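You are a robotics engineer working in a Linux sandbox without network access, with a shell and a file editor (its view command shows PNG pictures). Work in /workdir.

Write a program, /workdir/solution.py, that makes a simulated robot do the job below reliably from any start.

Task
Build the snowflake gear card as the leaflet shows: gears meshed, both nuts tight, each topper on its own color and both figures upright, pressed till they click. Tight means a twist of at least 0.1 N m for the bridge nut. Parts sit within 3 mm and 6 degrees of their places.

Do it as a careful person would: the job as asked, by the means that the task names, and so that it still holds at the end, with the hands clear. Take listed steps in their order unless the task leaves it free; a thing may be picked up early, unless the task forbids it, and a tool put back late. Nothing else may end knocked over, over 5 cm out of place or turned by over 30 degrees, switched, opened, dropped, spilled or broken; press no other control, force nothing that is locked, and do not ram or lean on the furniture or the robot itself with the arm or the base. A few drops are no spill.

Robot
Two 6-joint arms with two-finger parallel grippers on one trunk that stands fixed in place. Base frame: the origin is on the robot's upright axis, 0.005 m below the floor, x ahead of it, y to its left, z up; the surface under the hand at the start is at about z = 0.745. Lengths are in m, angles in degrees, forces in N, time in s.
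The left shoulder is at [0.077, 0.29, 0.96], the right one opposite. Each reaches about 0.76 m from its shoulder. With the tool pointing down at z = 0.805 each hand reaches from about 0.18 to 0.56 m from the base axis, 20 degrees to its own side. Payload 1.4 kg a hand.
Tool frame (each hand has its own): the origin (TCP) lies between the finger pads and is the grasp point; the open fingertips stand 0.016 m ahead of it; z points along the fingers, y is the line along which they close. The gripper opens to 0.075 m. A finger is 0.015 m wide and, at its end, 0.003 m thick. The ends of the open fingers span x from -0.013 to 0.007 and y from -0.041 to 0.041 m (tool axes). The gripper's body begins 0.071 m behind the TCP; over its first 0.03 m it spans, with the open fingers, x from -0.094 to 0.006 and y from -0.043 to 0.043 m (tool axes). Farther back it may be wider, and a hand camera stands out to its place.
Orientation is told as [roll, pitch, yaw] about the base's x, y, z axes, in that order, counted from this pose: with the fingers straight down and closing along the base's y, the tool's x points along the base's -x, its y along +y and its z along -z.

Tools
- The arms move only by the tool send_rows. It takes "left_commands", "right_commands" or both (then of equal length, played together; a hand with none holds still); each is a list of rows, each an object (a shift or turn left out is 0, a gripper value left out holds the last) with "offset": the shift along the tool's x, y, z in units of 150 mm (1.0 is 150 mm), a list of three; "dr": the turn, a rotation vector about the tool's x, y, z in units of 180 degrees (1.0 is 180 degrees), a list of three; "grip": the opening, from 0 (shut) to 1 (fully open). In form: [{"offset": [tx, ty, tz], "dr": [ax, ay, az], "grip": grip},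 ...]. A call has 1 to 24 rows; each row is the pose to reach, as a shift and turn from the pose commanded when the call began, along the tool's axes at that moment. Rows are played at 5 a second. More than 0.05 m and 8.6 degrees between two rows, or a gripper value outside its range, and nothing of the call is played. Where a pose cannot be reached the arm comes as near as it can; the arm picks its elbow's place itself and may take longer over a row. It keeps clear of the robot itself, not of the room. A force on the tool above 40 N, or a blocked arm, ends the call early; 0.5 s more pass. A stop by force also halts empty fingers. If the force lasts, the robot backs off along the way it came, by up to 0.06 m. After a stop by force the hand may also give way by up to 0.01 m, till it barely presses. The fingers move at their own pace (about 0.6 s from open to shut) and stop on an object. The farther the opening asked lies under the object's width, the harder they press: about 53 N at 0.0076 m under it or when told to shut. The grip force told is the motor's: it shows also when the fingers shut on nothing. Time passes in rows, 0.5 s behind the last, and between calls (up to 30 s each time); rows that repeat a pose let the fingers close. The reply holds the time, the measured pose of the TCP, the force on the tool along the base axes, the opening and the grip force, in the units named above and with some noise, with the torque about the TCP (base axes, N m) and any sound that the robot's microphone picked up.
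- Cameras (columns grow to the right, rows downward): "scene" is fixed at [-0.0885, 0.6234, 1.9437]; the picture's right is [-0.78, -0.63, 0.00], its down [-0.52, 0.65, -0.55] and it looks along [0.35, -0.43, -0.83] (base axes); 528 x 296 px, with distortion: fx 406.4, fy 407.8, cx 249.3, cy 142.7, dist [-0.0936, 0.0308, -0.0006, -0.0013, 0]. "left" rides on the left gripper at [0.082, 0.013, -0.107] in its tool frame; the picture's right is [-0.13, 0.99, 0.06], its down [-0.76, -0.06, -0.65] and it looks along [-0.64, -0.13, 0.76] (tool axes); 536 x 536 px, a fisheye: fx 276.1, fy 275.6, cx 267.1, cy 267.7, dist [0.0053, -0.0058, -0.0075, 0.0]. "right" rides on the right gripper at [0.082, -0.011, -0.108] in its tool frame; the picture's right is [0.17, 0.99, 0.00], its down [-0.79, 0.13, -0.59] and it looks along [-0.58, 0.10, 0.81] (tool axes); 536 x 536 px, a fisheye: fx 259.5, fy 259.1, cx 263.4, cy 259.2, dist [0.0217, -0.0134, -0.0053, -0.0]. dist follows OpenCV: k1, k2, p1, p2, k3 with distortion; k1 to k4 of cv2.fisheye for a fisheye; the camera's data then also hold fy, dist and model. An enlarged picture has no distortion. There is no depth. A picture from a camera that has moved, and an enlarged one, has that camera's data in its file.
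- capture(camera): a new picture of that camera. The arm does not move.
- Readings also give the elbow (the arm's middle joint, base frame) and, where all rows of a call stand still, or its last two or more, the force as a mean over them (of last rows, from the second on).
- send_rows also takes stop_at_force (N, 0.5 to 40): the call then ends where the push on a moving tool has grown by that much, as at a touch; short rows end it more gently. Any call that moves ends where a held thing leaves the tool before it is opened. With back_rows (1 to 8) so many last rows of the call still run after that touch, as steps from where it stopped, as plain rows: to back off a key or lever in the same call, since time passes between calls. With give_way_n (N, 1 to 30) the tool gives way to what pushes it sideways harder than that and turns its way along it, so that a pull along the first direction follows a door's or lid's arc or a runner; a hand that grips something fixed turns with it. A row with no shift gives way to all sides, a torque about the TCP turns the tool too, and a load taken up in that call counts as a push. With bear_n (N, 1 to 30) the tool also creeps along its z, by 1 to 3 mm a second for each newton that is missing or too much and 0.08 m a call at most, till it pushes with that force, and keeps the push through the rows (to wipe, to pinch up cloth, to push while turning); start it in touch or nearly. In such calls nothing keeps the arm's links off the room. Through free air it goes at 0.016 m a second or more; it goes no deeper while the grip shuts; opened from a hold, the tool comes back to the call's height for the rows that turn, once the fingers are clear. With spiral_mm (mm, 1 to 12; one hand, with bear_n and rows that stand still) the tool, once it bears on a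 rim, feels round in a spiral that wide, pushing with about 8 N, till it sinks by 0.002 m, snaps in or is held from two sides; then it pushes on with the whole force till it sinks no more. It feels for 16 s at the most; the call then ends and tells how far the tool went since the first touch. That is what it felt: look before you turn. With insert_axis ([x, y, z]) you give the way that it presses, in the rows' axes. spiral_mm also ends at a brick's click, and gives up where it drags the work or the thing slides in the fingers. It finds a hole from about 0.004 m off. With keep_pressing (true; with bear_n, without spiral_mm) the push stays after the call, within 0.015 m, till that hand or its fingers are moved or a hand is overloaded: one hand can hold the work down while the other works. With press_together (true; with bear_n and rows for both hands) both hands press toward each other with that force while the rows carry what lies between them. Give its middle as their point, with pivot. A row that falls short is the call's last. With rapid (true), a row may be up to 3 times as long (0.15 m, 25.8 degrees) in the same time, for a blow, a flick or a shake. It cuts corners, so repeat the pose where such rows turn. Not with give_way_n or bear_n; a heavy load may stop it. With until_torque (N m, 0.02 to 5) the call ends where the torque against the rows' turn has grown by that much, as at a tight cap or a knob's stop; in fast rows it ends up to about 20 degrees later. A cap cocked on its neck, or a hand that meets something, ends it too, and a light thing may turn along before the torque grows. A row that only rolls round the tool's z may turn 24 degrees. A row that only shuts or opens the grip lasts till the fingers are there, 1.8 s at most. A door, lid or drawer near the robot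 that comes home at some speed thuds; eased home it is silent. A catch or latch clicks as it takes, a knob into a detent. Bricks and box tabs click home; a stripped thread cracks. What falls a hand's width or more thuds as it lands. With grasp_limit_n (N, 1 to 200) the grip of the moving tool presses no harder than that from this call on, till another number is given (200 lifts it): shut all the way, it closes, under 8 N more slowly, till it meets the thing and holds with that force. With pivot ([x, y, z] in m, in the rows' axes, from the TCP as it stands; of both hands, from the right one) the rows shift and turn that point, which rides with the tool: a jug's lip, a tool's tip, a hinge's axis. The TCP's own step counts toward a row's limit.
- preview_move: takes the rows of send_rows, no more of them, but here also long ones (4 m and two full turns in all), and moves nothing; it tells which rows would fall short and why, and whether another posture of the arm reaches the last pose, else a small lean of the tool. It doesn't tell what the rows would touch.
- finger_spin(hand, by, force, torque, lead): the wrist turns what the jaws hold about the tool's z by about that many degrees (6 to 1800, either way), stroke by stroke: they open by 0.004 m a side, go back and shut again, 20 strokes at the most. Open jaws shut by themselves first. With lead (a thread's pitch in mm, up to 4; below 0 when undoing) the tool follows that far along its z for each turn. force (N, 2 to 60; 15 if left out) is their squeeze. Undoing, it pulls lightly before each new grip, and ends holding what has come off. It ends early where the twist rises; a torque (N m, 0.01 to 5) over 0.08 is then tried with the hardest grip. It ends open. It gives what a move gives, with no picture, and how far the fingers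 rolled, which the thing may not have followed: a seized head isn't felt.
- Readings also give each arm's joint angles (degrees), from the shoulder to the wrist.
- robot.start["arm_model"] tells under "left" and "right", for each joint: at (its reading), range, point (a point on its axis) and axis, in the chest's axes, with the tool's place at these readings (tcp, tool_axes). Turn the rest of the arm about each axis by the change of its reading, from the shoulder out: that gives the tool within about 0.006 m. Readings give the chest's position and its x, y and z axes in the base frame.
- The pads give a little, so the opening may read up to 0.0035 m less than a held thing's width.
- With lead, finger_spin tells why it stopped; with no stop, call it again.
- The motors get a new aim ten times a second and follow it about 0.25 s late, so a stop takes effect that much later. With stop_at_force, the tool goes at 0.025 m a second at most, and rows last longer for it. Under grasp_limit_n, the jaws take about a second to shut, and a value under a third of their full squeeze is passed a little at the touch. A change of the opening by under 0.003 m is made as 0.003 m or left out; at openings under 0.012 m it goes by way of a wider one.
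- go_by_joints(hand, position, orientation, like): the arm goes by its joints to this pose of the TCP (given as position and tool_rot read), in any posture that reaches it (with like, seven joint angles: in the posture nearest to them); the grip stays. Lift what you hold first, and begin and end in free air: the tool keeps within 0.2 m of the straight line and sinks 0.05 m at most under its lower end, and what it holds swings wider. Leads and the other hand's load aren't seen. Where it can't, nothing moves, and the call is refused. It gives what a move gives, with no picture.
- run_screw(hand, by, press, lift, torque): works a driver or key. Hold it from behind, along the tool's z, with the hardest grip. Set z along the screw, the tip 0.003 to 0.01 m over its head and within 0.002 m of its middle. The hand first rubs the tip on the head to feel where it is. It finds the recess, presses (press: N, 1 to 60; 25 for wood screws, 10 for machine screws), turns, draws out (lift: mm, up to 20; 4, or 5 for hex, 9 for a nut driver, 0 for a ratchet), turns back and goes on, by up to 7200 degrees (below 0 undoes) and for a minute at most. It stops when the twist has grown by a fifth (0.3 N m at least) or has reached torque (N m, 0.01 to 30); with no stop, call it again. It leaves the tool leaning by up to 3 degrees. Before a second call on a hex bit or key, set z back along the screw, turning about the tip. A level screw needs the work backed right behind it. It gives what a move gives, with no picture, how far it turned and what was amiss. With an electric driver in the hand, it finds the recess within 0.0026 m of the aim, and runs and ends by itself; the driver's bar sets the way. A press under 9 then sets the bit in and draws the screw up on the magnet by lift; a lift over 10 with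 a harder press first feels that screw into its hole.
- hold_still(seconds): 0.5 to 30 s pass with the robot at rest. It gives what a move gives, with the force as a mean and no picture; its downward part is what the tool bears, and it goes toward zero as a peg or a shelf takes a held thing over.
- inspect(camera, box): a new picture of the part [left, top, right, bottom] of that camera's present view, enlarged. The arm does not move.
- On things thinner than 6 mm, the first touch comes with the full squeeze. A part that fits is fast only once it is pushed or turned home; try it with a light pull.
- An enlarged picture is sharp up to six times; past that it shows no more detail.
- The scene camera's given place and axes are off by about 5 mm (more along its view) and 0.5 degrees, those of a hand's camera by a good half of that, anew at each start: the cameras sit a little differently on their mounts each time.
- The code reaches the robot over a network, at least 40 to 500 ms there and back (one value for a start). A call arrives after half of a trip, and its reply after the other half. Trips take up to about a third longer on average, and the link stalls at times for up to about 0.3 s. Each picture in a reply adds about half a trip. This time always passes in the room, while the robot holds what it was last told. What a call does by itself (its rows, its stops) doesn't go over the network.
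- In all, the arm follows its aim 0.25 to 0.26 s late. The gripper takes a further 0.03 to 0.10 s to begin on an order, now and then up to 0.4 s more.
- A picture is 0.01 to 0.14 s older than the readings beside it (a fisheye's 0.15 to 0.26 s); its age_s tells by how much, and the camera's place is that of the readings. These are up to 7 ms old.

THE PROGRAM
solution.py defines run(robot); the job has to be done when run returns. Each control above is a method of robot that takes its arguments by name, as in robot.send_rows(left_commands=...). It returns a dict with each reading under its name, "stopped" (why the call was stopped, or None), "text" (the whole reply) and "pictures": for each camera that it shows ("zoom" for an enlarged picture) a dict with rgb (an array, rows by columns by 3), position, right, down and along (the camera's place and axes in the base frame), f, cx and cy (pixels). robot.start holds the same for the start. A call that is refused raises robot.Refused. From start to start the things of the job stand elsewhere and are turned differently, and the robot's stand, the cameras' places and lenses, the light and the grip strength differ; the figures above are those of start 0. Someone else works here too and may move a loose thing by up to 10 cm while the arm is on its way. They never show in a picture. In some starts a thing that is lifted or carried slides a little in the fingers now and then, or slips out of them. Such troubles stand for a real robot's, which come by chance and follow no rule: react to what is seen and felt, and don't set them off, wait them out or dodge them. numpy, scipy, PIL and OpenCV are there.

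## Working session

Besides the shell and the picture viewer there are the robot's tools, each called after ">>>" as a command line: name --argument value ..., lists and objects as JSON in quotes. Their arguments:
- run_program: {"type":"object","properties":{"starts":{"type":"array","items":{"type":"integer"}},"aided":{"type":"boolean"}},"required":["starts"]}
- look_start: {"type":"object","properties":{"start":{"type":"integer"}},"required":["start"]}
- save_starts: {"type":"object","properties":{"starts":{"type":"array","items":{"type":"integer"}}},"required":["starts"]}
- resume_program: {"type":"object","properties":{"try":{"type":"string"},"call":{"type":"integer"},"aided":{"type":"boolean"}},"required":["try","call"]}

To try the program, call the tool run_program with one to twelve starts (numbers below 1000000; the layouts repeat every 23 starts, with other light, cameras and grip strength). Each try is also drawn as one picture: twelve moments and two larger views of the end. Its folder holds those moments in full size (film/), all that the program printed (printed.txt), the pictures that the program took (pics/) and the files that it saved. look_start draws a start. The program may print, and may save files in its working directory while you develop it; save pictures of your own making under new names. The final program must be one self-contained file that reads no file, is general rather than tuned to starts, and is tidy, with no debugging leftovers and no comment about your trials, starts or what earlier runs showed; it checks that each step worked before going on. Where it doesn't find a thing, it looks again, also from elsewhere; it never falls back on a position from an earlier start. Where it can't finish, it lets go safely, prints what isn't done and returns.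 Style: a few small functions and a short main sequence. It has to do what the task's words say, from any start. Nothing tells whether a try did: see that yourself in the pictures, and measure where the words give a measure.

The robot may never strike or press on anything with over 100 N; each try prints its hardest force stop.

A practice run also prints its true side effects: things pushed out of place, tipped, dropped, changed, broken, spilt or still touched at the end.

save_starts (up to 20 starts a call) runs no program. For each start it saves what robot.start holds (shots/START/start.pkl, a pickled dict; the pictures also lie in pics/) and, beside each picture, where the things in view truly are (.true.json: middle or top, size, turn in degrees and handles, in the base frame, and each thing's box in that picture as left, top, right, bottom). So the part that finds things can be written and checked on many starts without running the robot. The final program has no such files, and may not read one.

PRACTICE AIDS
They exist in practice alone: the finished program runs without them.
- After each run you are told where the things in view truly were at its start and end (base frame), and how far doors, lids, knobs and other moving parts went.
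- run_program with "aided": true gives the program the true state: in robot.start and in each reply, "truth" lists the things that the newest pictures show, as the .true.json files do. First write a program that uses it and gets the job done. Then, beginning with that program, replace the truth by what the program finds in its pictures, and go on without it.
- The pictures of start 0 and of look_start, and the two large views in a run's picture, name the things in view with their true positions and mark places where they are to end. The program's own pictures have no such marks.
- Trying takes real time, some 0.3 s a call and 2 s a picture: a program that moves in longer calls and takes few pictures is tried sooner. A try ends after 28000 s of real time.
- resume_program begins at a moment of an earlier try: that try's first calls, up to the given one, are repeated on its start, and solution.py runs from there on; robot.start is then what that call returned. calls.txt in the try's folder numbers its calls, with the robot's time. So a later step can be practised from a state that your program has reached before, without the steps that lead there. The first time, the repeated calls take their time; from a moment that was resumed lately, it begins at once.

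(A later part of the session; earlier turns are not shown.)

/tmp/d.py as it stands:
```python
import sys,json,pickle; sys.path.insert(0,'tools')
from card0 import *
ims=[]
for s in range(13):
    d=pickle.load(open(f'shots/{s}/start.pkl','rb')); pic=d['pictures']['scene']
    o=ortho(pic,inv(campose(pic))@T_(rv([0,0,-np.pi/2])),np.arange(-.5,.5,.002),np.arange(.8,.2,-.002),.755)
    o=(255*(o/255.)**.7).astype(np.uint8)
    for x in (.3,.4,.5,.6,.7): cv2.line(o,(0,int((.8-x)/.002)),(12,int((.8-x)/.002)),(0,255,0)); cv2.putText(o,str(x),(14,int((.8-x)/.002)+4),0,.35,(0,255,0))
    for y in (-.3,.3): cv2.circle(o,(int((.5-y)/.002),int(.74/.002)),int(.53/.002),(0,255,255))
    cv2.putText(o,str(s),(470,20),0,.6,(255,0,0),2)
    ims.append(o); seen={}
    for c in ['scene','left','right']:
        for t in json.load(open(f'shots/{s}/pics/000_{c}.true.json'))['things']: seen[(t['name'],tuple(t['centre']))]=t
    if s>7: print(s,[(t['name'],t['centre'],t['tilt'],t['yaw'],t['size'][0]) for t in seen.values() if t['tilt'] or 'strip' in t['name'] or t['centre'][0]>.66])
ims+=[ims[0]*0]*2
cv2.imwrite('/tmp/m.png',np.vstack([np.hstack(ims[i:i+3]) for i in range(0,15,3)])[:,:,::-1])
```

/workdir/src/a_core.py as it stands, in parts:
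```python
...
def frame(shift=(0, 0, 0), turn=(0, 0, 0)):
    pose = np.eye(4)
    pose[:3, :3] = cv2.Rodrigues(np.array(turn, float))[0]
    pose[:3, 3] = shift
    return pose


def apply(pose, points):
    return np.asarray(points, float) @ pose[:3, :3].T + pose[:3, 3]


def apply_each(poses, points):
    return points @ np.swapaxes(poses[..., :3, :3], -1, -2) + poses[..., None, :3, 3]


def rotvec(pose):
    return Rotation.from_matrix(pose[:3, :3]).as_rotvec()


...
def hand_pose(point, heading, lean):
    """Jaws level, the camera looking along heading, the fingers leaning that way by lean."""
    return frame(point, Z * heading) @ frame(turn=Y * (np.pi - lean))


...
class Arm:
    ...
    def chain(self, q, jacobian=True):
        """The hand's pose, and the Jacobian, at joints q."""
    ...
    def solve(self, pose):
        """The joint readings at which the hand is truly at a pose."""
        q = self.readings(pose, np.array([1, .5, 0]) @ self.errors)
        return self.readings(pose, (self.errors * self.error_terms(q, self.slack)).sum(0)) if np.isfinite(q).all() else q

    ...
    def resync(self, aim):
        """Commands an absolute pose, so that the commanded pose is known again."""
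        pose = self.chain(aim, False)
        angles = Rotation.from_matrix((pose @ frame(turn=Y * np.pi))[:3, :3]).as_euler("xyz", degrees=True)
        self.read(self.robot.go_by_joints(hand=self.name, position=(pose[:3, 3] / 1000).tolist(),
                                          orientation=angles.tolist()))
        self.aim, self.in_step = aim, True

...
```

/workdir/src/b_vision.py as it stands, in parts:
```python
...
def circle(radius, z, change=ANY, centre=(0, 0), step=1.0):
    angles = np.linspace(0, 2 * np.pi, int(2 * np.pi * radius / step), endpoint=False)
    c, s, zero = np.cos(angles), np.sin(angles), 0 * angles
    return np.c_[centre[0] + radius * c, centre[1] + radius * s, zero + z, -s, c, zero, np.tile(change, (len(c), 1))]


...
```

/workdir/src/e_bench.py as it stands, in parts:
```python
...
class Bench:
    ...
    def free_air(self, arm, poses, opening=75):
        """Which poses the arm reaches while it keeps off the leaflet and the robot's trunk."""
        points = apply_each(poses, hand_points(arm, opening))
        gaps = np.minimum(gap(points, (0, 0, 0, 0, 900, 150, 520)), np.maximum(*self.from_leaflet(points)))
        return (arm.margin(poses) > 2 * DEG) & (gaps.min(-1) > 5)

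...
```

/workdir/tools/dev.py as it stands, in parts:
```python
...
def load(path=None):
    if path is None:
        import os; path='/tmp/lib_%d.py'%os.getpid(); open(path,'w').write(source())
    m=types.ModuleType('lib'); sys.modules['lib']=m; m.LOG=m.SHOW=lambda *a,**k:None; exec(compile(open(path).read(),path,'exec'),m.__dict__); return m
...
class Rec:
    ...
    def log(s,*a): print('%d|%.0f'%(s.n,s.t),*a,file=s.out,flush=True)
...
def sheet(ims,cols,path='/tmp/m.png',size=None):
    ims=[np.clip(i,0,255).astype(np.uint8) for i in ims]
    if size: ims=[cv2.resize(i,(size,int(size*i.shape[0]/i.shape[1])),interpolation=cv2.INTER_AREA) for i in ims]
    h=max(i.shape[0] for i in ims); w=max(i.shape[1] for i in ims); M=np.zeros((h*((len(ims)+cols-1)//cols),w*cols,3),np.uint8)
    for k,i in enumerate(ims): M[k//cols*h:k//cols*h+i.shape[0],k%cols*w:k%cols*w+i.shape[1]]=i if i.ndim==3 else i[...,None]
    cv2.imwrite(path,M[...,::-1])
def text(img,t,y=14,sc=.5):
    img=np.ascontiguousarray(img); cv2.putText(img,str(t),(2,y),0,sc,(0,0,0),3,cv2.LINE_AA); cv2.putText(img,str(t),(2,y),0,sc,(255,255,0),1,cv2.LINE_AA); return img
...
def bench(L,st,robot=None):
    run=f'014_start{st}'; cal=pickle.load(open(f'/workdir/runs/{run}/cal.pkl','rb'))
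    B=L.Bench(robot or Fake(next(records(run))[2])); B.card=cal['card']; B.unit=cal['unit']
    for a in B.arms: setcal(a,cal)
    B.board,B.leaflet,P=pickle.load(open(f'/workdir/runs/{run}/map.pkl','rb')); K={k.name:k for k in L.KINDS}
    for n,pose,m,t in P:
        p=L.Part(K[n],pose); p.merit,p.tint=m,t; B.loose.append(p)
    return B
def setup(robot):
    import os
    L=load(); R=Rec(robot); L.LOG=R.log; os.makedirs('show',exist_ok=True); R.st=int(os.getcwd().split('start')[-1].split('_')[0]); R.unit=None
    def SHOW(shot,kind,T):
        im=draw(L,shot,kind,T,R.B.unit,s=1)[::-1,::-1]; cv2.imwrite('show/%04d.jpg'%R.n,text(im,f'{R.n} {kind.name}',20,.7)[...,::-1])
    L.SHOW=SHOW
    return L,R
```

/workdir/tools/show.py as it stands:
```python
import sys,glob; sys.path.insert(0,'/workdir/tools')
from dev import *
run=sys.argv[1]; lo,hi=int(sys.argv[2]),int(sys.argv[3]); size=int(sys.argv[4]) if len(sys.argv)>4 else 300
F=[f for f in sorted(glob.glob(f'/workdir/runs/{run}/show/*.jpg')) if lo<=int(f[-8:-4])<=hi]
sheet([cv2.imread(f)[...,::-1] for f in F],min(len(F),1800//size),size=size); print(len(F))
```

```bash
cd /workdir && r=$(ls -td runs/*/ | head -1); echo $r; cut -c1-200 $r/log.txt | head -120; python tools/show.py $(basename $r) 0 999
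```

```text
runs/016_start12/
2|4 PART red gear 0.20445584497963132 right 15.000000000000014
5|12   refit 0.95 [-1.5   3.12  0.14] [0.51 0.11 0.07] tilt 0.5
7|14   refit 0.91 [0.14 0.11 0.11] [-0.02 -0.01  0.  ] tilt 0.5
8|16    home [-0.1   0.56 -0.31] [-0.05 -0.11  0.11 -0.01  0.05  0.18] [ 0.2   0.59  0.52 -0.41 -0.06  0.49]
9|18    home [-0.25 -0.29 -0.15] [-0.03  0.06 -0.16  0.11  0.06 -0.01] [-0.15  0.76  0.24 -0.29  0.43  0.26]
10|20   gripped 10.4 of 11.9 [-1.35  0.09 -0.93]
12|22   refit 0.88 [-1.21  0.71 -0.19] [-0.07  0.06  1.08] tilt 0.2
12|22 held vs plan [-1.1   0.41 -0.89]
14|26   card 0.93 [ 0.04 -0.51  0.23] tilt 0.2
15|26   refit 0.88 [-0.12 -0.09  0.21] [ 0.02 -0.04  0.08] tilt 0.6
16|29    home [-0.44  0.69  0.05] [-0.14  0.27 -0.53  0.51  0.15  0.09] [-0.39  0.97 -0.11  0.08  0.47 -0.18]
17|30    home [-0.21 -1.1  -1.65] [ 0.17 -0.02 -0.35  0.26 -0.21  0.08] [-0.22  0.95 -0.72  0.49  0.26 -0.2 ]
18|32    home [ 1.38 -0.38  3.86] [ 0.14  0.04  0.83 -0.86 -0.03  0.06] [ 0.17 -0.61  0.1  -0.34 -0.18 -0.22]
19|33    home [1.84 0.27 0.8 ] [ 0.12 -0.01  0.19  0.17 -0.04  0.13] [ 0.15  0.44  0.47 -0.22 -0.2  -0.14]
21|34   card 0.95 [ 0.   -0.56 -0.31] tilt 0.2
22|34   refit 0.90 [-0.    0.01 -0.02] [-0.    0.05  0.2 ] tilt 0.5
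23|37    home [ 1.15 -0.53  2.4 ] [ 0.13 -0.05  0.67 -0.69 -0.04 -0.14] [ 0.34  0.64  1.07 -1.11 -0.38 -0.46]
24|38    home [-0.42 -0.08 -2.14] [-0.04 -0.02 -0.48  0.53  0.03 -0.08] [ 0.3  -0.68  0.59 -0.58 -0.28 -0.53]
25|39    home [-0.56 -0.54  0.68] [-0.02  0.05  0.08 -0.31  0.16  0.22] [-0.07 -0.62 -0.3  -0.06 -0.15 -0.2 ]
26|40    home [0.32 0.7  0.24] [-0.   -0.04  0.12  0.03 -0.14 -0.05] [-0.03  0.41  0.38 -0.3  -0.04  0.1 ]
28|45   down [0.49 0.75 0.35] [0.5, 0.4, 1.2]
29|45   card 0.99 [0.13 0.5  0.18] tilt 0.3
30|45   refit 0.90 [-0.   -0.02  0.02] [-0.06 -0.03  0.16] tilt 0.3
30|45   HELD  [-0.76 -0.08  0.3 ] [ 0.03 -0.19  0.03]
32|47   refit 0.88 [-0.12  0.11 -0.47] [-0.1   0.12 -0.7 ] tilt 0.2
32|47   FREE  [-0.85 -0.21 -0.17] [-0.07 -0.07 -0.67]
33|50 PART green gear 0.6484647745271706 left 20.000000000000007
37|61   refit 0.95 [-2.58 -0.92  1.69] [ 0.49 -0.12  0.  ] tilt 12.0
39|63   refit 0.95 [ 0.28 -0.16  0.41] [-0.04 -0.06 -0.04] tilt 12.1
40|66    home [-0.87 -0.56 -0.48] [-0.01 -0.21  0.14 -0.33  0.19 -0.03] [ 0.09  0.49  0.54 -0.73 -0.15 -0.34]
41|67    home [ 0.22 -0.   -0.25] [-0.03 -0.07 -0.01  0.11  0.06  0.01] [-0.01 -0.72  0.53 -0.63  0.21 -0.29]
42|69    home [-1.31 -0.18 -0.81] [-0.   -0.05 -0.23  0.13  0.07  0.05] [-0.16  0.64  0.17 -0.27  0.43  0.12]
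43|70    home [-1.57  0.32  0.14] [ 0.03  0.16 -0.12 -0.3  -0.19 -0.03] [-0.03 -0.48 -0.48 -0.05  0.09  0.01]
44|72    home [0.32 0.19 0.89] [ 0.03  0.09  0.22 -0.41 -0.11 -0.01] [-0.06  0.55 -0.23 -0.71 -0.3   0.04]
45|73   gripped 10.6 of 11.9 [1.55 0.32 1.08]
47|75   refit 0.89 [ 0.4  -0.29  0.51] [ 0.19 -0.29  0.14] tilt 11.9
47|75 held vs plan [1.52 0.04 0.44]
49|81   card 0.95 [-0.91 -1.51 -0.06] tilt 0.1
50|81   refit 0.97 [-0.03  0.07  0.11] [-0.03 -0.04 -0.02] tilt 0.2
51|84    home [-0.68  0.35 -2.67] [-0.01 -0.07 -0.48  0.45  0.1   0.05] [-0.26  0.63 -0.11  0.02 -0.09 -0.03]
52|85    home [-0.05 -0.17  0.43] [ 0.01 -0.07  0.24 -0.23  0.04  0.04] [-0.24 -0.73 -0.09  0.02  0.24 -0.05]
53|85   card 0.96 [ 0.39  0.86 -0.68] tilt 0.1
54|85   refit 0.96 [-0.02  0.01  0.02] [-0.01 -0.01 -0.01] tilt 0.2
55|88    home [ 0.75 -0.25  3.07] [-0.02  0.61 -0.55  0.43 -0.08 -0.15] [-0.01  1.31 -0.18 -0.    0.16  0.09]
56|89    home [-1.75  1.41 -2.99] [ 0.01 -0.06 -0.52  0.15 -0.04 -0.07] [-0.09  1.25 -0.88  0.39 -0.25 -0.27]
57|90    home [ 0.71 -0.71  2.01] [-0.01 -0.03  0.51 -0.37  0.04 -0.09] [-0.16 -0.68 -0.34  0.03 -0.12 -0.3 ]
58|92    home [ 0.73 -0.77  0.1 ] [ 0.01  0.03 -0.08  0.33 -0.   -0.02] [-0.07 -0.65  0.16  0.   -0.19 -0.2 ]
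60|96   down [-0.1   0.44  0.5 ] [-1.1, 0.8, 2.5]
61|96   card 0.97 [-0.44 -0.2  -0.1 ] tilt 0.1
62|96   refit 0.97 [ 0.05 -0.06  0.08] [ 0.15 -0.35 -0.03] tilt 0.1
62|96   HELD  [-0.23 -0.03  0.35] [ 0.13 -0.12  0.  ]
64|99   refit 0.97 [-0.17 -0.08  0.01] [-0.03  0.01 -0.02] tilt 0.1
64|99   FREE  [-0.14 -0.19  0.36] [ 0.11 -0.11 -0.02]
65|102 PART yellow gear 0.9025555804091087 right 15.000000000000014
70|120   refit 0.38 [-1.19  2.34 -3.23] [1.52 1.23 0.07] tilt 11.9
71|121 TEXT right hand out of reach, approached as far as the arm can: row 2 (row 2: the arm would meet the robot's body; short by 0.008 m and 0.0 degrees)
72|121   refit 0.42 [ 0.1   0.09 -0.15] [-0.11 -0.78 -0.18] tilt 12.7
73|124    home [ 4.97 -1.95 20.73] [ 0.6   2.18  0.52 -2.07 -0.16 -0.22] [ 0.86  2.88  0.93 -2.47 -0.54 -0.55]
74|125    home [ 1.11 -1.93 -2.15] [ 0.17  0.13 -0.74  0.44 -0.07 -0.21] [ 1.01  3.01  0.19 -2.03 -0.57 -0.54]
75|126    home [-0.63 -7.75 -2.34] [ 0.15 -0.31  0.25 -1.94 -0.11 -0.26] [ 1.16  2.7  -0.14 -1.68 -0.63 -0.59]
76|128    home [-1.11  0.29  7.87] [-0.18  0.45  0.93 -1.44  0.1  -0.26] [ 0.99 -0.17  1.2  -3.17 -0.41 -0.59]
78|132    home [ 3.41 -2.09 18.48] [ 0.43  2.09  0.21 -2.05 -0.19 -0.49] [ 0.49  2.77  0.61 -2.44  0.03 -0.81]
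79|133    home [ 3.55 -1.15  5.34] [ 0.4   0.88 -0.51 -0.02 -0.08 -0.3 ] [ 0.69  3.62  0.1  -2.47 -0.26 -1.07]
80|134    home [ 3.37 -0.77  5.45] [ 0.39  0.43  0.44 -0.8  -0.07 -0.13] [ 0.96  4.05  0.05 -3.2  -0.26 -1.16]
81|135    home [ 2.66 -0.58  4.69] [ 0.2   0.27  0.52 -0.8   0.29 -0.03] [ 1.13  4.32  0.78 -4.    0.19 -1.06]
82|136 TEXT right hand out of reach, approached as far as the arm can: row 1 (row 1: the arm would meet the robot's body; short by 0.006 m and 0.0 degrees)
83|137   gripped 10.6 of 11.9 [0.02 0.23 4.01]
84|137 REFUSED send_rows row 1 steps farther than a row can; nothing moved
84|137 Traceback (most recent call last):
  File "solution.py", line 11, in run
    held=L.pick(B,a,p,g,w); R.log('held vs plan',(held-inv(g))[:3,3]); L.place(B,a,p,held,seat,9.6*B.unit)
  File "/tmp/lib_3996.py", line 997, in pick
    arm.glide(raised(pose, 35))
    ~~~~~~~~~^^^^^^^^^^^^^^^^^^
  File "/tmp/lib_3996.py", line 228, in glide
    self.follow([self.solve(between(here, pose, s)) + shift for s in eased(count)], **options)
    ~~~~~~~~~~~^^^^^^^^^^^^^^^^^^^^^^^^^^^^^^^^^^^^^^^^^^^^^^^^^^^^^^^^^^^^^^^^^^^^^^^^^^^^^^^
  File "/tmp/lib_3996.py", line 207, in follow
    self.play(aims + aims[-1:] * rest, **options)
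    ~~~~~~~~~^^^^^^^^^^^^^^^^^^^^^^^^^^^^^^^^^^^^
  File "/tmp/lib_3996.py", line 193, in play
    reply = self.read(self.robot.send_rows(**{self.name + "_commands": rows}, **options))
                      ~~~~~~~~~~~~~~~~~~~~^^^^^^^^^^^^^^^^^^^^^^^^^^^^^^^^^^^^^^^^^^^^^^
  File "/workdir/tools/dev.py", line 25, in call
    try: r=getattr(s.robot,name)(**kw)
           ~~~~~~~~~~~~~~~~~~~~~^^^^^^
           ~~~~~~~~~~~~^^
Refused: row 1 steps farther than a row can; nothing moved

16
```

View /tmp/m.png

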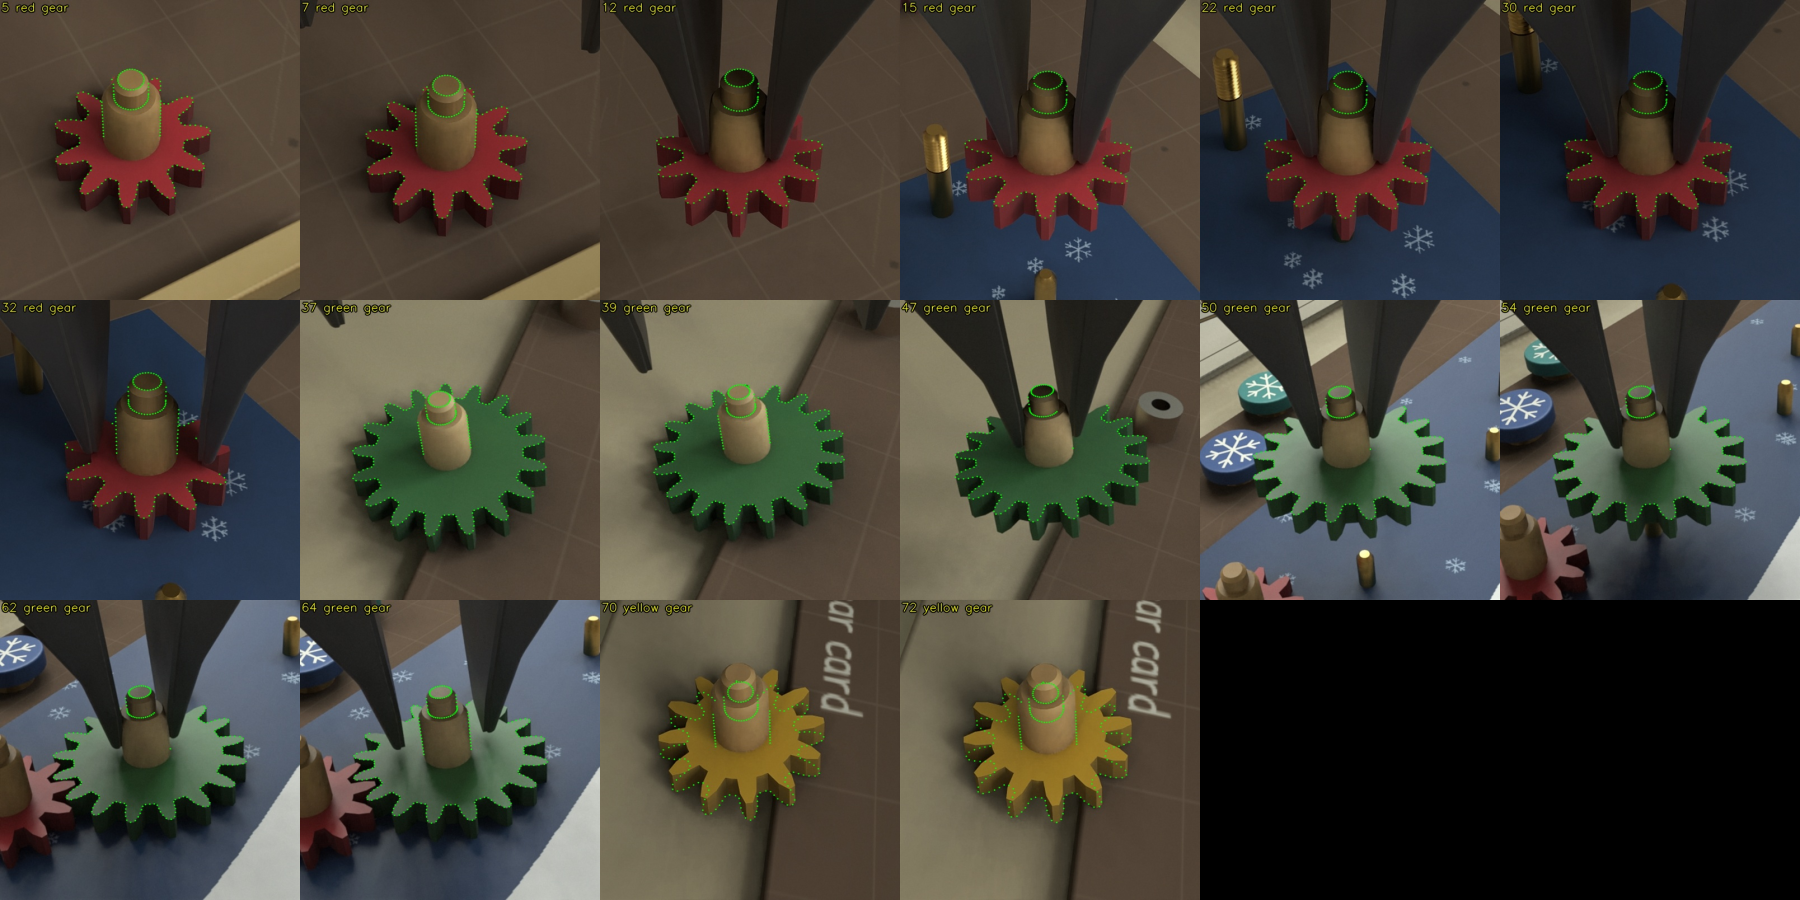

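```bash
cd /workdir && cat > solution.py <<'E'
import sys; sys.path.insert(0,'/workdir/tools')
from dev import *
def run(robot):
    L,R=setup(robot); D=L.DEG; inv=np.linalg.inv
    B=R.B=bench(L,R.st,R)
    for a in B.arms: a.resync(a.solve(L.hand_pose((300,420*a.side,960),25*D*a.side,0)))
    rng=np.random.default_rng(0); out=[]; a=B.arms[1]; t0=time.time()
    a.resync(a.solve(L.hand_pose((380,-100,860),20*D,0)))
    while len(out)<700:
        p=np.array([rng.uniform(160,330),rng.uniform(-450,260),rng.choice([765,800,860])]); tw=np.arctan2(*(p-a.shoulder)[1::-1])
        T=L.hand_pose(p,tw+rng.uniform(-110,110)*D,rng.uniform(-30,45)*D)
        if not B.free_air(a,T,40): continue
        q=a.solve(T); s=inv(a.chain(a.aim,False))@a.chain(q,False)
        r=robot.preview_move(right_commands=[dict(offset=(s[:3,3]/150).tolist(),dr=(L.rotvec(s)/np.pi).tolist())])
        out.append((T,q,r['text']))
    pickle.dump(out,open('prev.pkl','wb')); R.log(time.time()-t0,r)
E
```

```text
(no output)
```

>>> run_program --starts '[12]'

```text
start 12: the program ran to its end; ended at 234 s after 703 calls; force stops 0; side effects: none; picture: runs/017_start12/film.png
truly, at the start (base frame, m): red gear middle [0.304, 0.059, 0.765], turned -157.0 degrees; green gear middle [0.326, 0.273, 0.764], turned -24.0 degrees; yellow gear middle [0.236, 0.202, 0.763], turned -141.0 degrees; blue gear middle [0.534, 0.209, 0.765], turned 113.0 degrees; pink gear middle [0.509, 0.147, 0.765], turned -130.0 degrees; teal gear middle [0.356, 0.194, 0.765], turned -130.0 degrees; steel spacer middle [0.399, 0.247, 0.759], turned 81.0 degrees; steel spacer middle [0.325, -0.073, 0.759], turned 178.0 degrees; white bridge strip middle [0.258, -0.144, 0.763], turned -90.0 degrees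; red snowflake topper middle [0.327, -0.252, 0.764], turned -32.0 degrees; green snowflake topper middle [0.532, -0.262, 0.759], turned 132.0 degrees; yellow snowflake topper middle [0.522, -0.317, 0.759], turned -114.0 degrees; blue snowflake topper middle [0.525, -0.057, 0.759], turned -155.0 degrees; pink snowflake topper middle [0.198, -0.363, 0.753], turned -104.0 degrees; teal snowflake topper middle [0.544, -0.098, 0.759], turned -72.0 degrees; bridge nut middle [0.272, -0.389, 0.759], turned 85.0 degrees
truly, at the end (base frame, m): red gear middle [0.304, 0.059, 0.765], turned -157.0 degrees; green gear middle [0.326, 0.273, 0.764], turned -24.0 degrees; yellow gear middle [0.236, 0.202, 0.763], turned -141.0 degrees; blue gear middle [0.534, 0.209, 0.765], turned 113.0 degrees; teal gear middle [0.356, 0.194, 0.765], turned -130.0 degrees; steel spacer middle [0.399, 0.247, 0.759], turned 81.0 degrees; steel spacer middle [0.325, -0.073, 0.759], turned 178.0 degrees; white bridge strip middle [0.258, -0.144, 0.763], turned -90.0 degrees; red snowflake topper middle [0.327, -0.252, 0.764], turned -32.0 degrees; green snowflake topper middle [0.532, -0.262, 0.759], turned 132.0 degrees; yellow snowflake topper middle [0.522, -0.317, 0.759], turned -114.0 degrees; blue snowflake topper middle [0.525, -0.057, 0.759], turned -155.0 degrees; pink snowflake topper middle [0.198, -0.363, 0.753], turned -104.0 degrees; teal snowflake topper middle [0.544, -0.098, 0.759], turned -72.0 degrees; bridge nut middle [0.272, -0.389, 0.759], turned 85.0 degrees; bridge nut middle [0.199, -0.421, 0.757], turned 62.0 degrees
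```

```bash
cd /workdir && r=$(ls -td runs/*/ | head -1); cut -c1-600 $r/log.txt; cat > /tmp/pv.py <<E
import sys; sys.path.insert(0,'/workdir/tools')
from param import *
import re,collections
L=load(); from lib import *
O=pickle.load(open('$r/prev.pkl','rb')); B=bench(L,12); a=B.arms[1]
for k,v in collections.Counter(re.sub(r'-?[\d.]+','#',t)[:170] for _,_,t in O).most_common(6): print(v,k)
bad=np.array(['short' in t and 'body' in t or 'other arm' in t for _,_,t in O]); ims=[]
for name,f in dict(tcp=lambda T,q:T[:3,3],cam=lambda T,q:apply(T,a.mount[:3,3]),wrist=lambda T,q:apply(T,(-44.5,0,-166)),j4=lambda T,q:(frame(a.shoulder)@functools.reduce(np.matmul,[frame(s,ax*x) for (s,ax),x in zip(LINKS[:4],q)]))[:3,3]).items():
    im=np.full((900,400,3),255,np.uint8); im[::50]=200; im[:,::50]=200
    for (T,q,t),b in zip(O,bad):
        p=f(a.chain(q,False),q); cv2.circle(im,(int(p[0]),int(350-p[1])),3,(255,0,0) if b else (0,160,0),-1)
    ims.append(text(im,name))
sheet(ims,4)
E
python /tmp/pv.py
```

```text
3|5 148.9405312538147 {'stopped': None, 'text': 'every row is in reach', 'every row is in reach': '', 'pictures': {}}
613 every row is in reach
62 right hand would fall short: row # (row #: the arm would meet the robot's body; short by # m and # degrees; no clear posture reaches the last pose from here; it does with
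25 right hand would fall short: row # (row #: the arm would meet the robot's body; short by # m and # degrees; no clear posture reaches the last pose from here)
```

View /tmp/m.png

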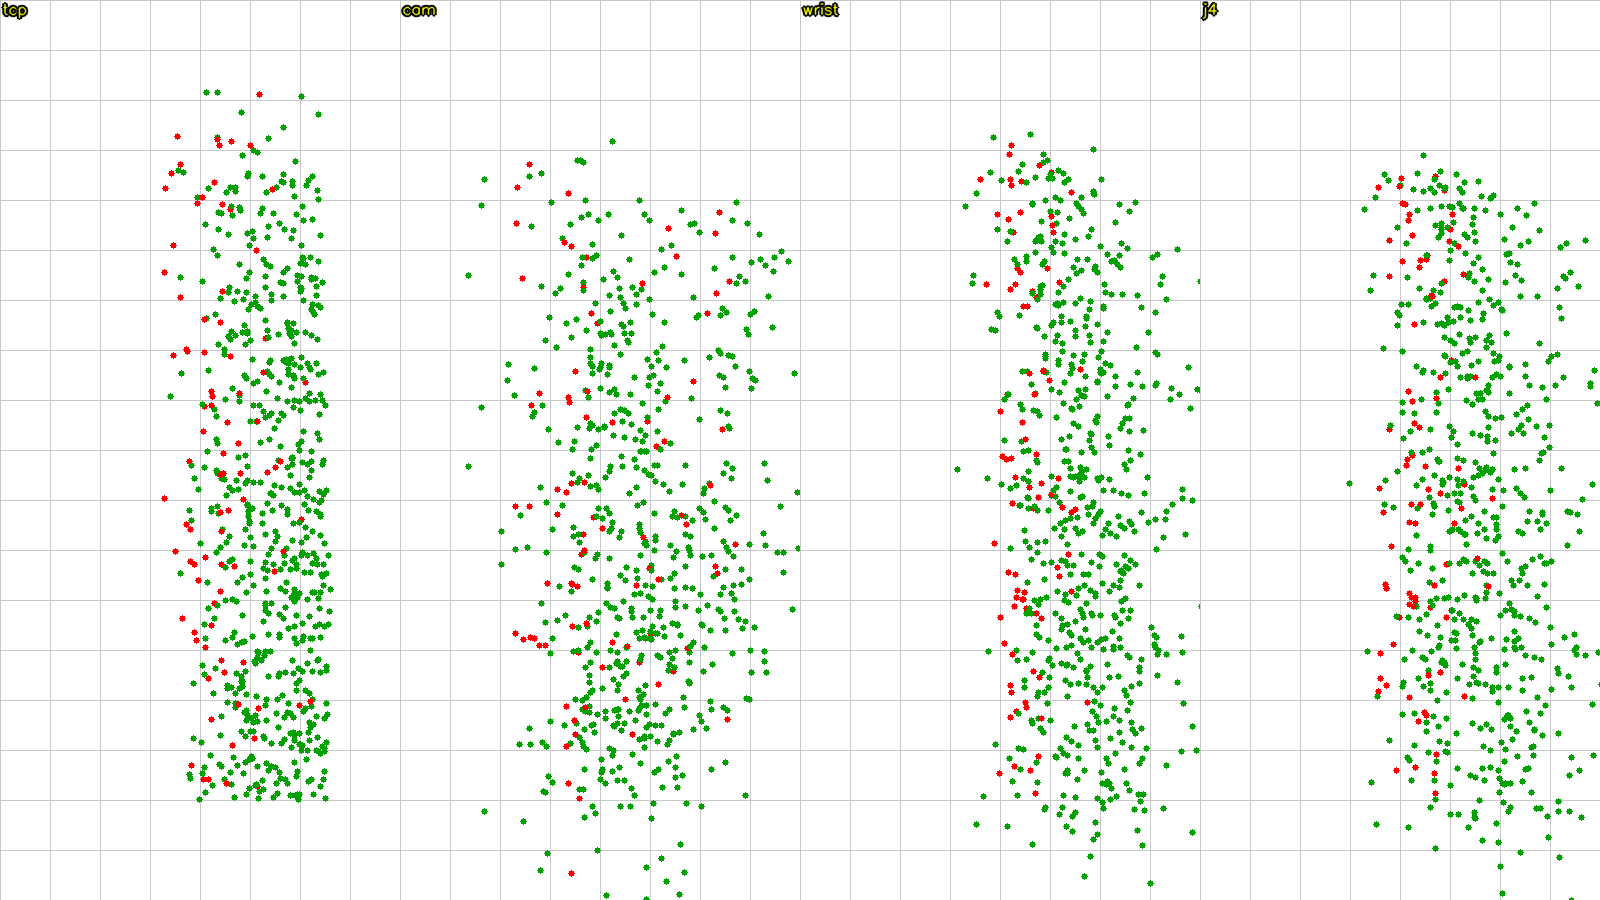

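```bash
cd /workdir && cat > /tmp/pv.py <<E
import sys; sys.path.insert(0,'/workdir/tools')
from param import *
import re,collections
L=load(); from lib import *
O=pickle.load(open('runs/017_start12/prev.pkl','rb')); B=bench(L,12); a=B.arms[1]
bad=np.array(['short' in t for _,_,t in O]); ims=[]; P=np.array([a.chain(q,False) for _,q,_ in O]); res=[]
for p in itertools.product(range(-110,100,10),[0],range(-240,10,10)):
    W=apply_each(P,np.array([p]))[:,0]
    for z0 in range(820,1000,10):
        x=np.where(W[:,2]<z0,W[:,0],1e3); o=np.argsort(x); c=np.cumsum(np.where(bad[o],1,-1)); res.append((int(c.max()),p,z0,round(x[o][c.argmax()])))
print(bad.sum(),sorted(res)[-5:])
for p in [(0,0,0),sorted(res)[-1][1],(-44,0,-100),(-44,0,-166),(82,0,-107)]:
    im=np.full((700,360,3),255,np.uint8); im[::100]=200; im[:,::100]=200
    for w,b in zip(apply_each(P,np.array([p]))[:,0],bad): cv2.circle(im,(int(2*w[0]-300),int(2*(1090-w[2]))),3,(255,0,0) if b else (0,160,0),-1)
    ims.append(text(im,p))
sheet(ims,5)
E
python /tmp/pv.py
```

```text
87 [(43, (-30, 0, -60), 880, 229), (43, (-30, 0, -60), 890, 229), (43, (-30, 0, -50), 900, 229), (44, (-30, 0, -70), 920, 229), (46, (-30, 0, -60), 910, 229)]
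```

View /tmp/m.png

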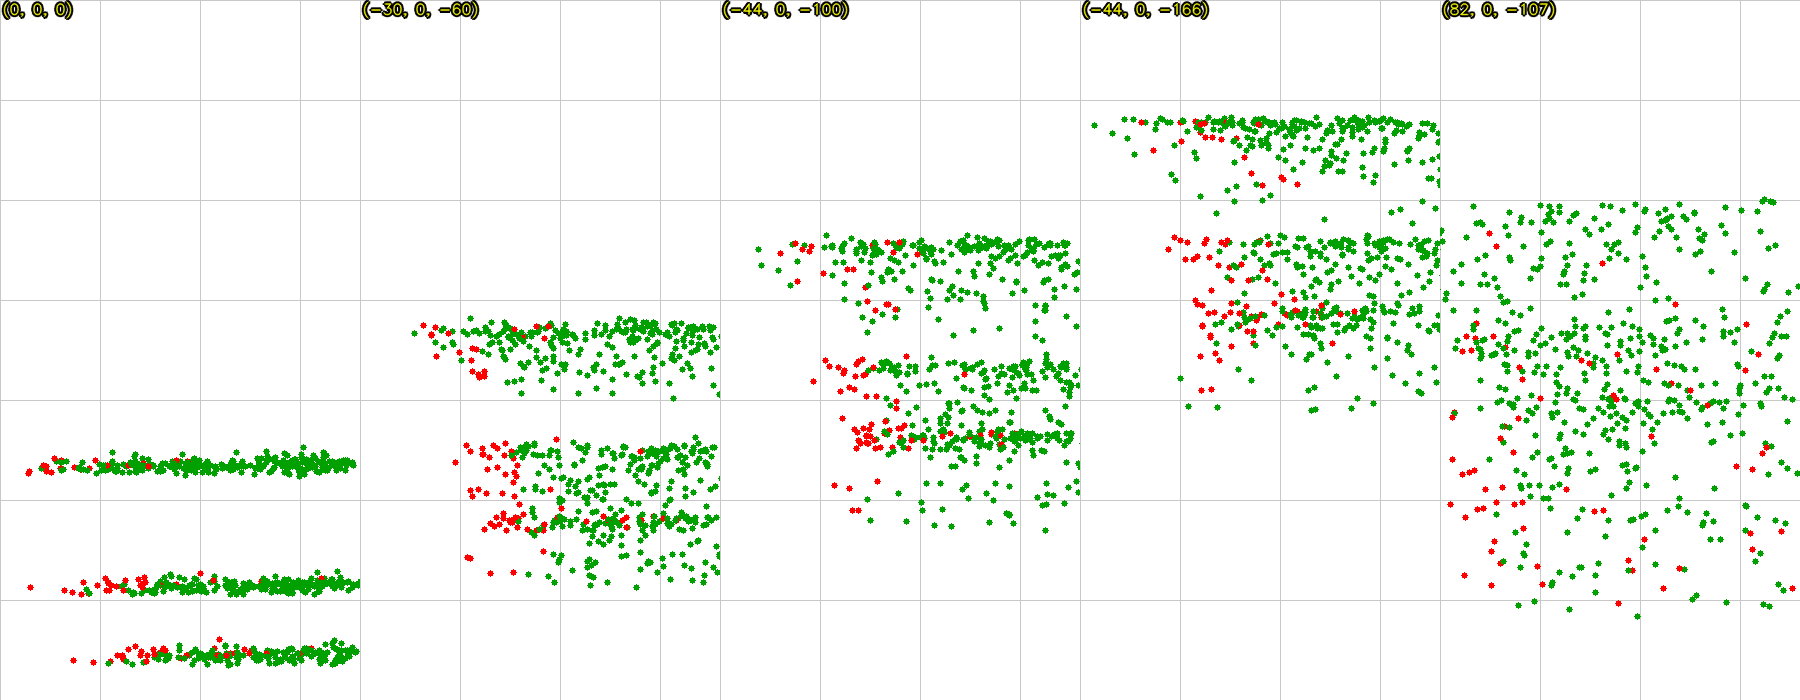

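```bash
cd /workdir && cat > /tmp/pv.py <<E
import sys; sys.path.insert(0,'/workdir/tools')
from param import *
import re,collections
L=load(); from lib import *
O=pickle.load(open('runs/017_start12/prev.pkl','rb')); B=bench(L,12); a=B.arms[1]
bad=np.array(['short' in t for _,_,t in O]); ims=[]; P=np.array([a.chain(q,False) for _,q,_ in O]); left=bad.copy(); wrong=np.zeros(len(O),bool)
for k in range(5):
    res=[]
    for p in itertools.product(range(-130,120,10),range(-90,91,15),range(-240,30,15)):
        W=apply_each(P,np.array([p]))[:,0]
        for z0 in range(780,1000,15):
            x=np.where(W[:,2]<z0,W[:,0],1e3); o=np.argsort(x); c=np.cumsum((left*1-(~bad&~wrong))[o]); res.append((int(c.max()),p,z0,x[o][c.argmax()]))
    c,p,z0,x0=max(res); W=apply_each(P,np.array([p]))[:,0]; hit=(W[:,2]<z0)&(W[:,0]<=x0); left&=~hit; wrong|=hit&~bad; print(c,p,z0,round(x0),left.sum(),wrong.sum())
for i in sorted(np.where(bad)[0],key=lambda i:-P[i][0,3])[:30]:
    T=P[i]; print(T[:3,3].round(),'head %.0f lean %.0f'%(np.arctan2(-T[0,1],T[1,1])/DEG,np.arcsin(-T[2,0])/DEG),(O[i][1]/DEG).round(),re.findall(r'short by ([\d.]+) m',O[i][2]))
E
python /tmp/pv.py; python -c "
import cv2,glob
f=sorted(glob.glob('/workdir/runs/016_start12/film/*'));print(len(f));im=cv2.imread('/workdir/runs/016_start12/film.png');print(im.shape);cv2.imwrite('/tmp/m.png',im[-420:])"
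```

```text
43 (-30, 0, -60) 885 229 42 2
13 (110, 0, -120) 870 157 29 2
11 (-10, -15, 15) 990 185 17 3
6 (-50, 0, -60) 855 233 10 4
4 (10, 90, 15) 990 119 6 4
[ 311. -352.  801.] head 3 lean 45 [ -19.   -4.   78. -116.   16.   15.] ['0.038']
[306. -33. 766.] head -11 lean 34 [ 55.  28.  35. -82. -30. -62.] ['0.014']
[ 301. -170.  764.] head -25 lean 25 [ 33.  16.  54. -86. -20. -55.] ['0.003']
[ 299. -355.  763.] head -4 lean 19 [-13.  12.  59. -90.   2.   8.] ['0.003']
[ 283. -202.  763.] head 10 lean 20 [ 25.  11.  61. -91.  -5. -13.] ['0.021']
[ 281. -111.  799.] head 133 lean -20 [ 60.  24.  37. -59. -20.  72.] ['0.004']
[ 276. -118.  765.] head 37 lean 31 [  41.   13.   63. -107.   -1.   -3.] ['0.013']
[ 275. -222.  763.] head 22 lean 20 [ 20.   8.  65. -94.   0.   2.] ['0.024']
[272. 161. 765.] head 32 lean 16 [ 65.  60. -27. -47.  -8. -32.] ['0.006']
[ 267. -123.  763.] head 38 lean 18 [ 41.  17.  53. -88.  -1.  -3.] ['0.008']
[265.  12. 763.] head 118 lean -14 [ 68.  49.   1. -43. -13.  50.] ['0.005']
[263. -22. 762.] head 11 lean 9 [ 52.  33.  24. -64.  -6. -41.] ['0.006']
[260. 255. 770.] head 42 lean 39 [ 73.  61. -25. -72. -18. -27.] ['0.079']
[ 259. -359.  762.] head 34 lean 22 [-21.   6.  67. -87.  17.  53.] ['0.048']
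[ 258. -436.  762.] head -145 lean 7 [ -39.   15.   55.  -70.   -8. -106.] ['0.032']
[257. -72. 766.] head 51 lean 39 [  48.   16.   66. -121.    3.    2.] ['0.008']
[257.  99. 800.] head 139 lean -4 [ 71.  50. -14. -37.  -5.  68.] ['0.029']
[ 254. -389.  761.] head -120 lean 7 [-31.  11.  61. -73.  -7. -89.] ['0.011']
[250. 204. 803.] head 46 lean 30 [ 71.  51. -16. -64. -11. -22.] ['0.022']
[ 244. -313.  859.] head -17 lean 26 [ -2. -30.  66. -60.  -6. -14.] ['0.031']
[ 243. -150.  762.] head 131 lean 9 [ 44.  15.  54. -70.   9.  87.] ['0.02']
[ 241. -124.  761.] head 122 lean 29 [ 35.  18.  51. -71.  29.  87.] ['0.004']
[239. -44. 761.] head 101 lean -24 [ 67.  50.   4. -36. -16.  30.] ['0.004']
[ 238. -355.  860.] head -39 lean 26 [-13. -29.  65. -60. -10. -23.] ['0.009']
[238. -93. 798.] head 115 lean 7 [ 54.  15.  42. -62.   5.  61.] ['0.01']
[ 234. -217.  797.] head 98 lean -6 [ 42.   7.  56. -61.  -7.  55.] ['0.006']
[ 233. -396.  765.] head -75 lean 34 [-16.   1.  78. -99. -28. -55.] ['0.012']
[232. 209. 766.] head 127 lean 27 [ 68.  63. -31. -47.  23.  56.] ['0.028']
[230. 141. 764.] head 139 lean 26 [ 65.  52. -10. -50.  25.  72.] ['0.031']
[230.  -6. 797.] head 136 lean 22 [ 57.  25.  28. -57.  21.  79.] ['0.003']
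12
(1000, 1280, 3)
```

View /tmp/m.png

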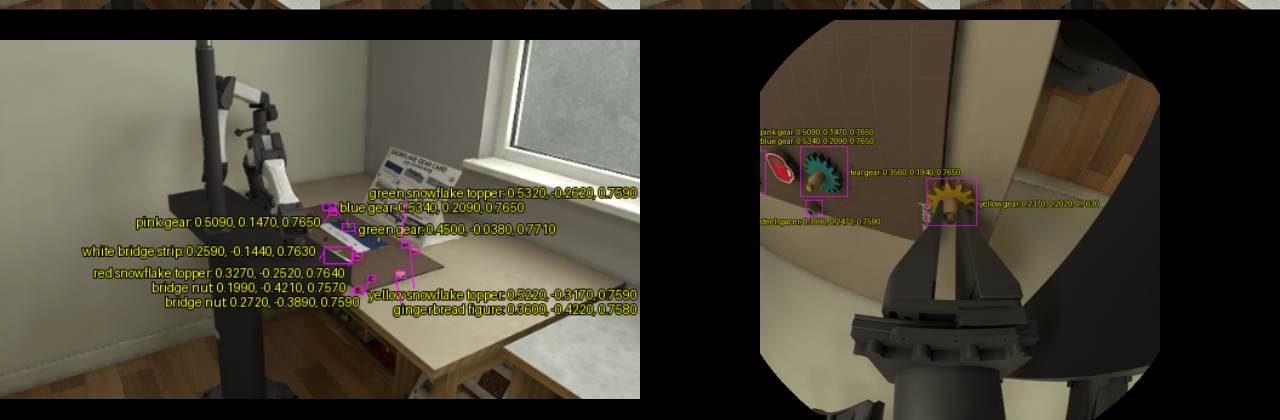

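```bash
cd /workdir && cat > /tmp/pv.py <<E
import sys; sys.path.insert(0,'/workdir/tools')
from param import *
import re,collections
L=load(); from lib import *
O=pickle.load(open('runs/017_start12/prev.pkl','rb')); B=bench(L,12); a=B.arms[1]
bad=np.array(['short' in t for _,_,t in O]); P=np.array([a.chain(q,False) for _,q,_ in O])
def g(x,each=False):
    S=x[2:].reshape(-1,4); S=np.vstack([S,S*(1,-1,1,1)]); W=apply_each(P,S[:,:3]); d=np.stack([W[...,0]-150,np.maximum(W[...,2]-x[1],x[0]-W[...,2])],-1)
    d=norm(np.maximum(d,0),axis=-1)+np.minimum(d.max(-1),0)-S[:,3]
    return d if each else d.min(1)
best=None; rng=np.random.default_rng(0)
for it in range(12):
    x0=np.array([830,890, -30,30,-60,50, 90,10,-115,30, -10,35,0,25.])+rng.normal(0,10,14)
    f=lambda x:np.logaddexp(0,np.where(bad,1,-1)*g(x)/2.).sum()+((x-x0)**2).sum()/3000
    r=optimize.minimize(f,x0,method='BFGS')
    if best is None or r.fun<best.fun: best=r
d=g(best.x); print(best.fun,best.x[:2],best.x[2:].reshape(-1,4),'missed',np.sort(d[bad&(d>0)]),'over',np.sort(d[~bad&(d<0)]))
for i in np.where(bad&(d>4))[0]: T=P[i]; print(T[:3,3].round(),'head %.0f lean %.0f'%(np.arctan2(-T[0,1],T[1,1])/DEG,np.arcsin(-T[2,0])/DEG),(O[i][1]/DEG).round(),re.findall(r'short by ([\d.]+) m',O[i][2]),g(best.x,1)[i])
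print(a.told_mount[:3,3])
E
python /tmp/pv.py
```

```text
93.80667673849895 [812.09 861.1 ] [[ -73.14   38.13  -72.14   40.05]
 [  98.     -0.   -128.3    15.72]
 [ -11.13   17.85  -52.9    59.75]] missed [ 2.87  3.88  4.    4.24 14.35 19.09 23.64 24.92 31.61] over [-4.38 -4.16 -3.9  -1.01 -0.98 -0.87 -0.31 -0.25 -0.21]
[ 222. -214.  858.] head 39 lean 20 [ 28. -25.  62. -57.   3.  11.] ['0.012'] [ 81.13  67.89  14.35 117.73  67.89  32.2 ]
[ 301. -170.  764.] head -25 lean 25 [ 33.  16.  54. -86. -20. -55.] ['0.003'] [157.97   4.24  86.87 126.18   4.24  71.98]
[ 214. -254.  857.] head 11 lean 12 [ 17. -21.  59. -50.  -2.  -6.] ['0.032'] [ 98.95  86.26  19.09 111.38  86.26  24.67]
[ 244. -313.  859.] head -17 lean 26 [ -2. -30.  66. -60.  -6. -14.] ['0.031'] [127.4   55.4   40.57 109.3   55.4   31.61]
[ 224. -322.  857.] head -26 lean 10 [ -9. -17.  57. -49.  -3. -17.] ['0.023'] [125.19  90.1   38.02  96.76  90.1   24.92]
[ 238. -355.  860.] head -39 lean 26 [-13. -29.  65. -60. -10. -23.] ['0.009'] [127.8   54.45  42.55  90.74  54.45  23.64]
[  79.4    -8.8  -107.62]
```

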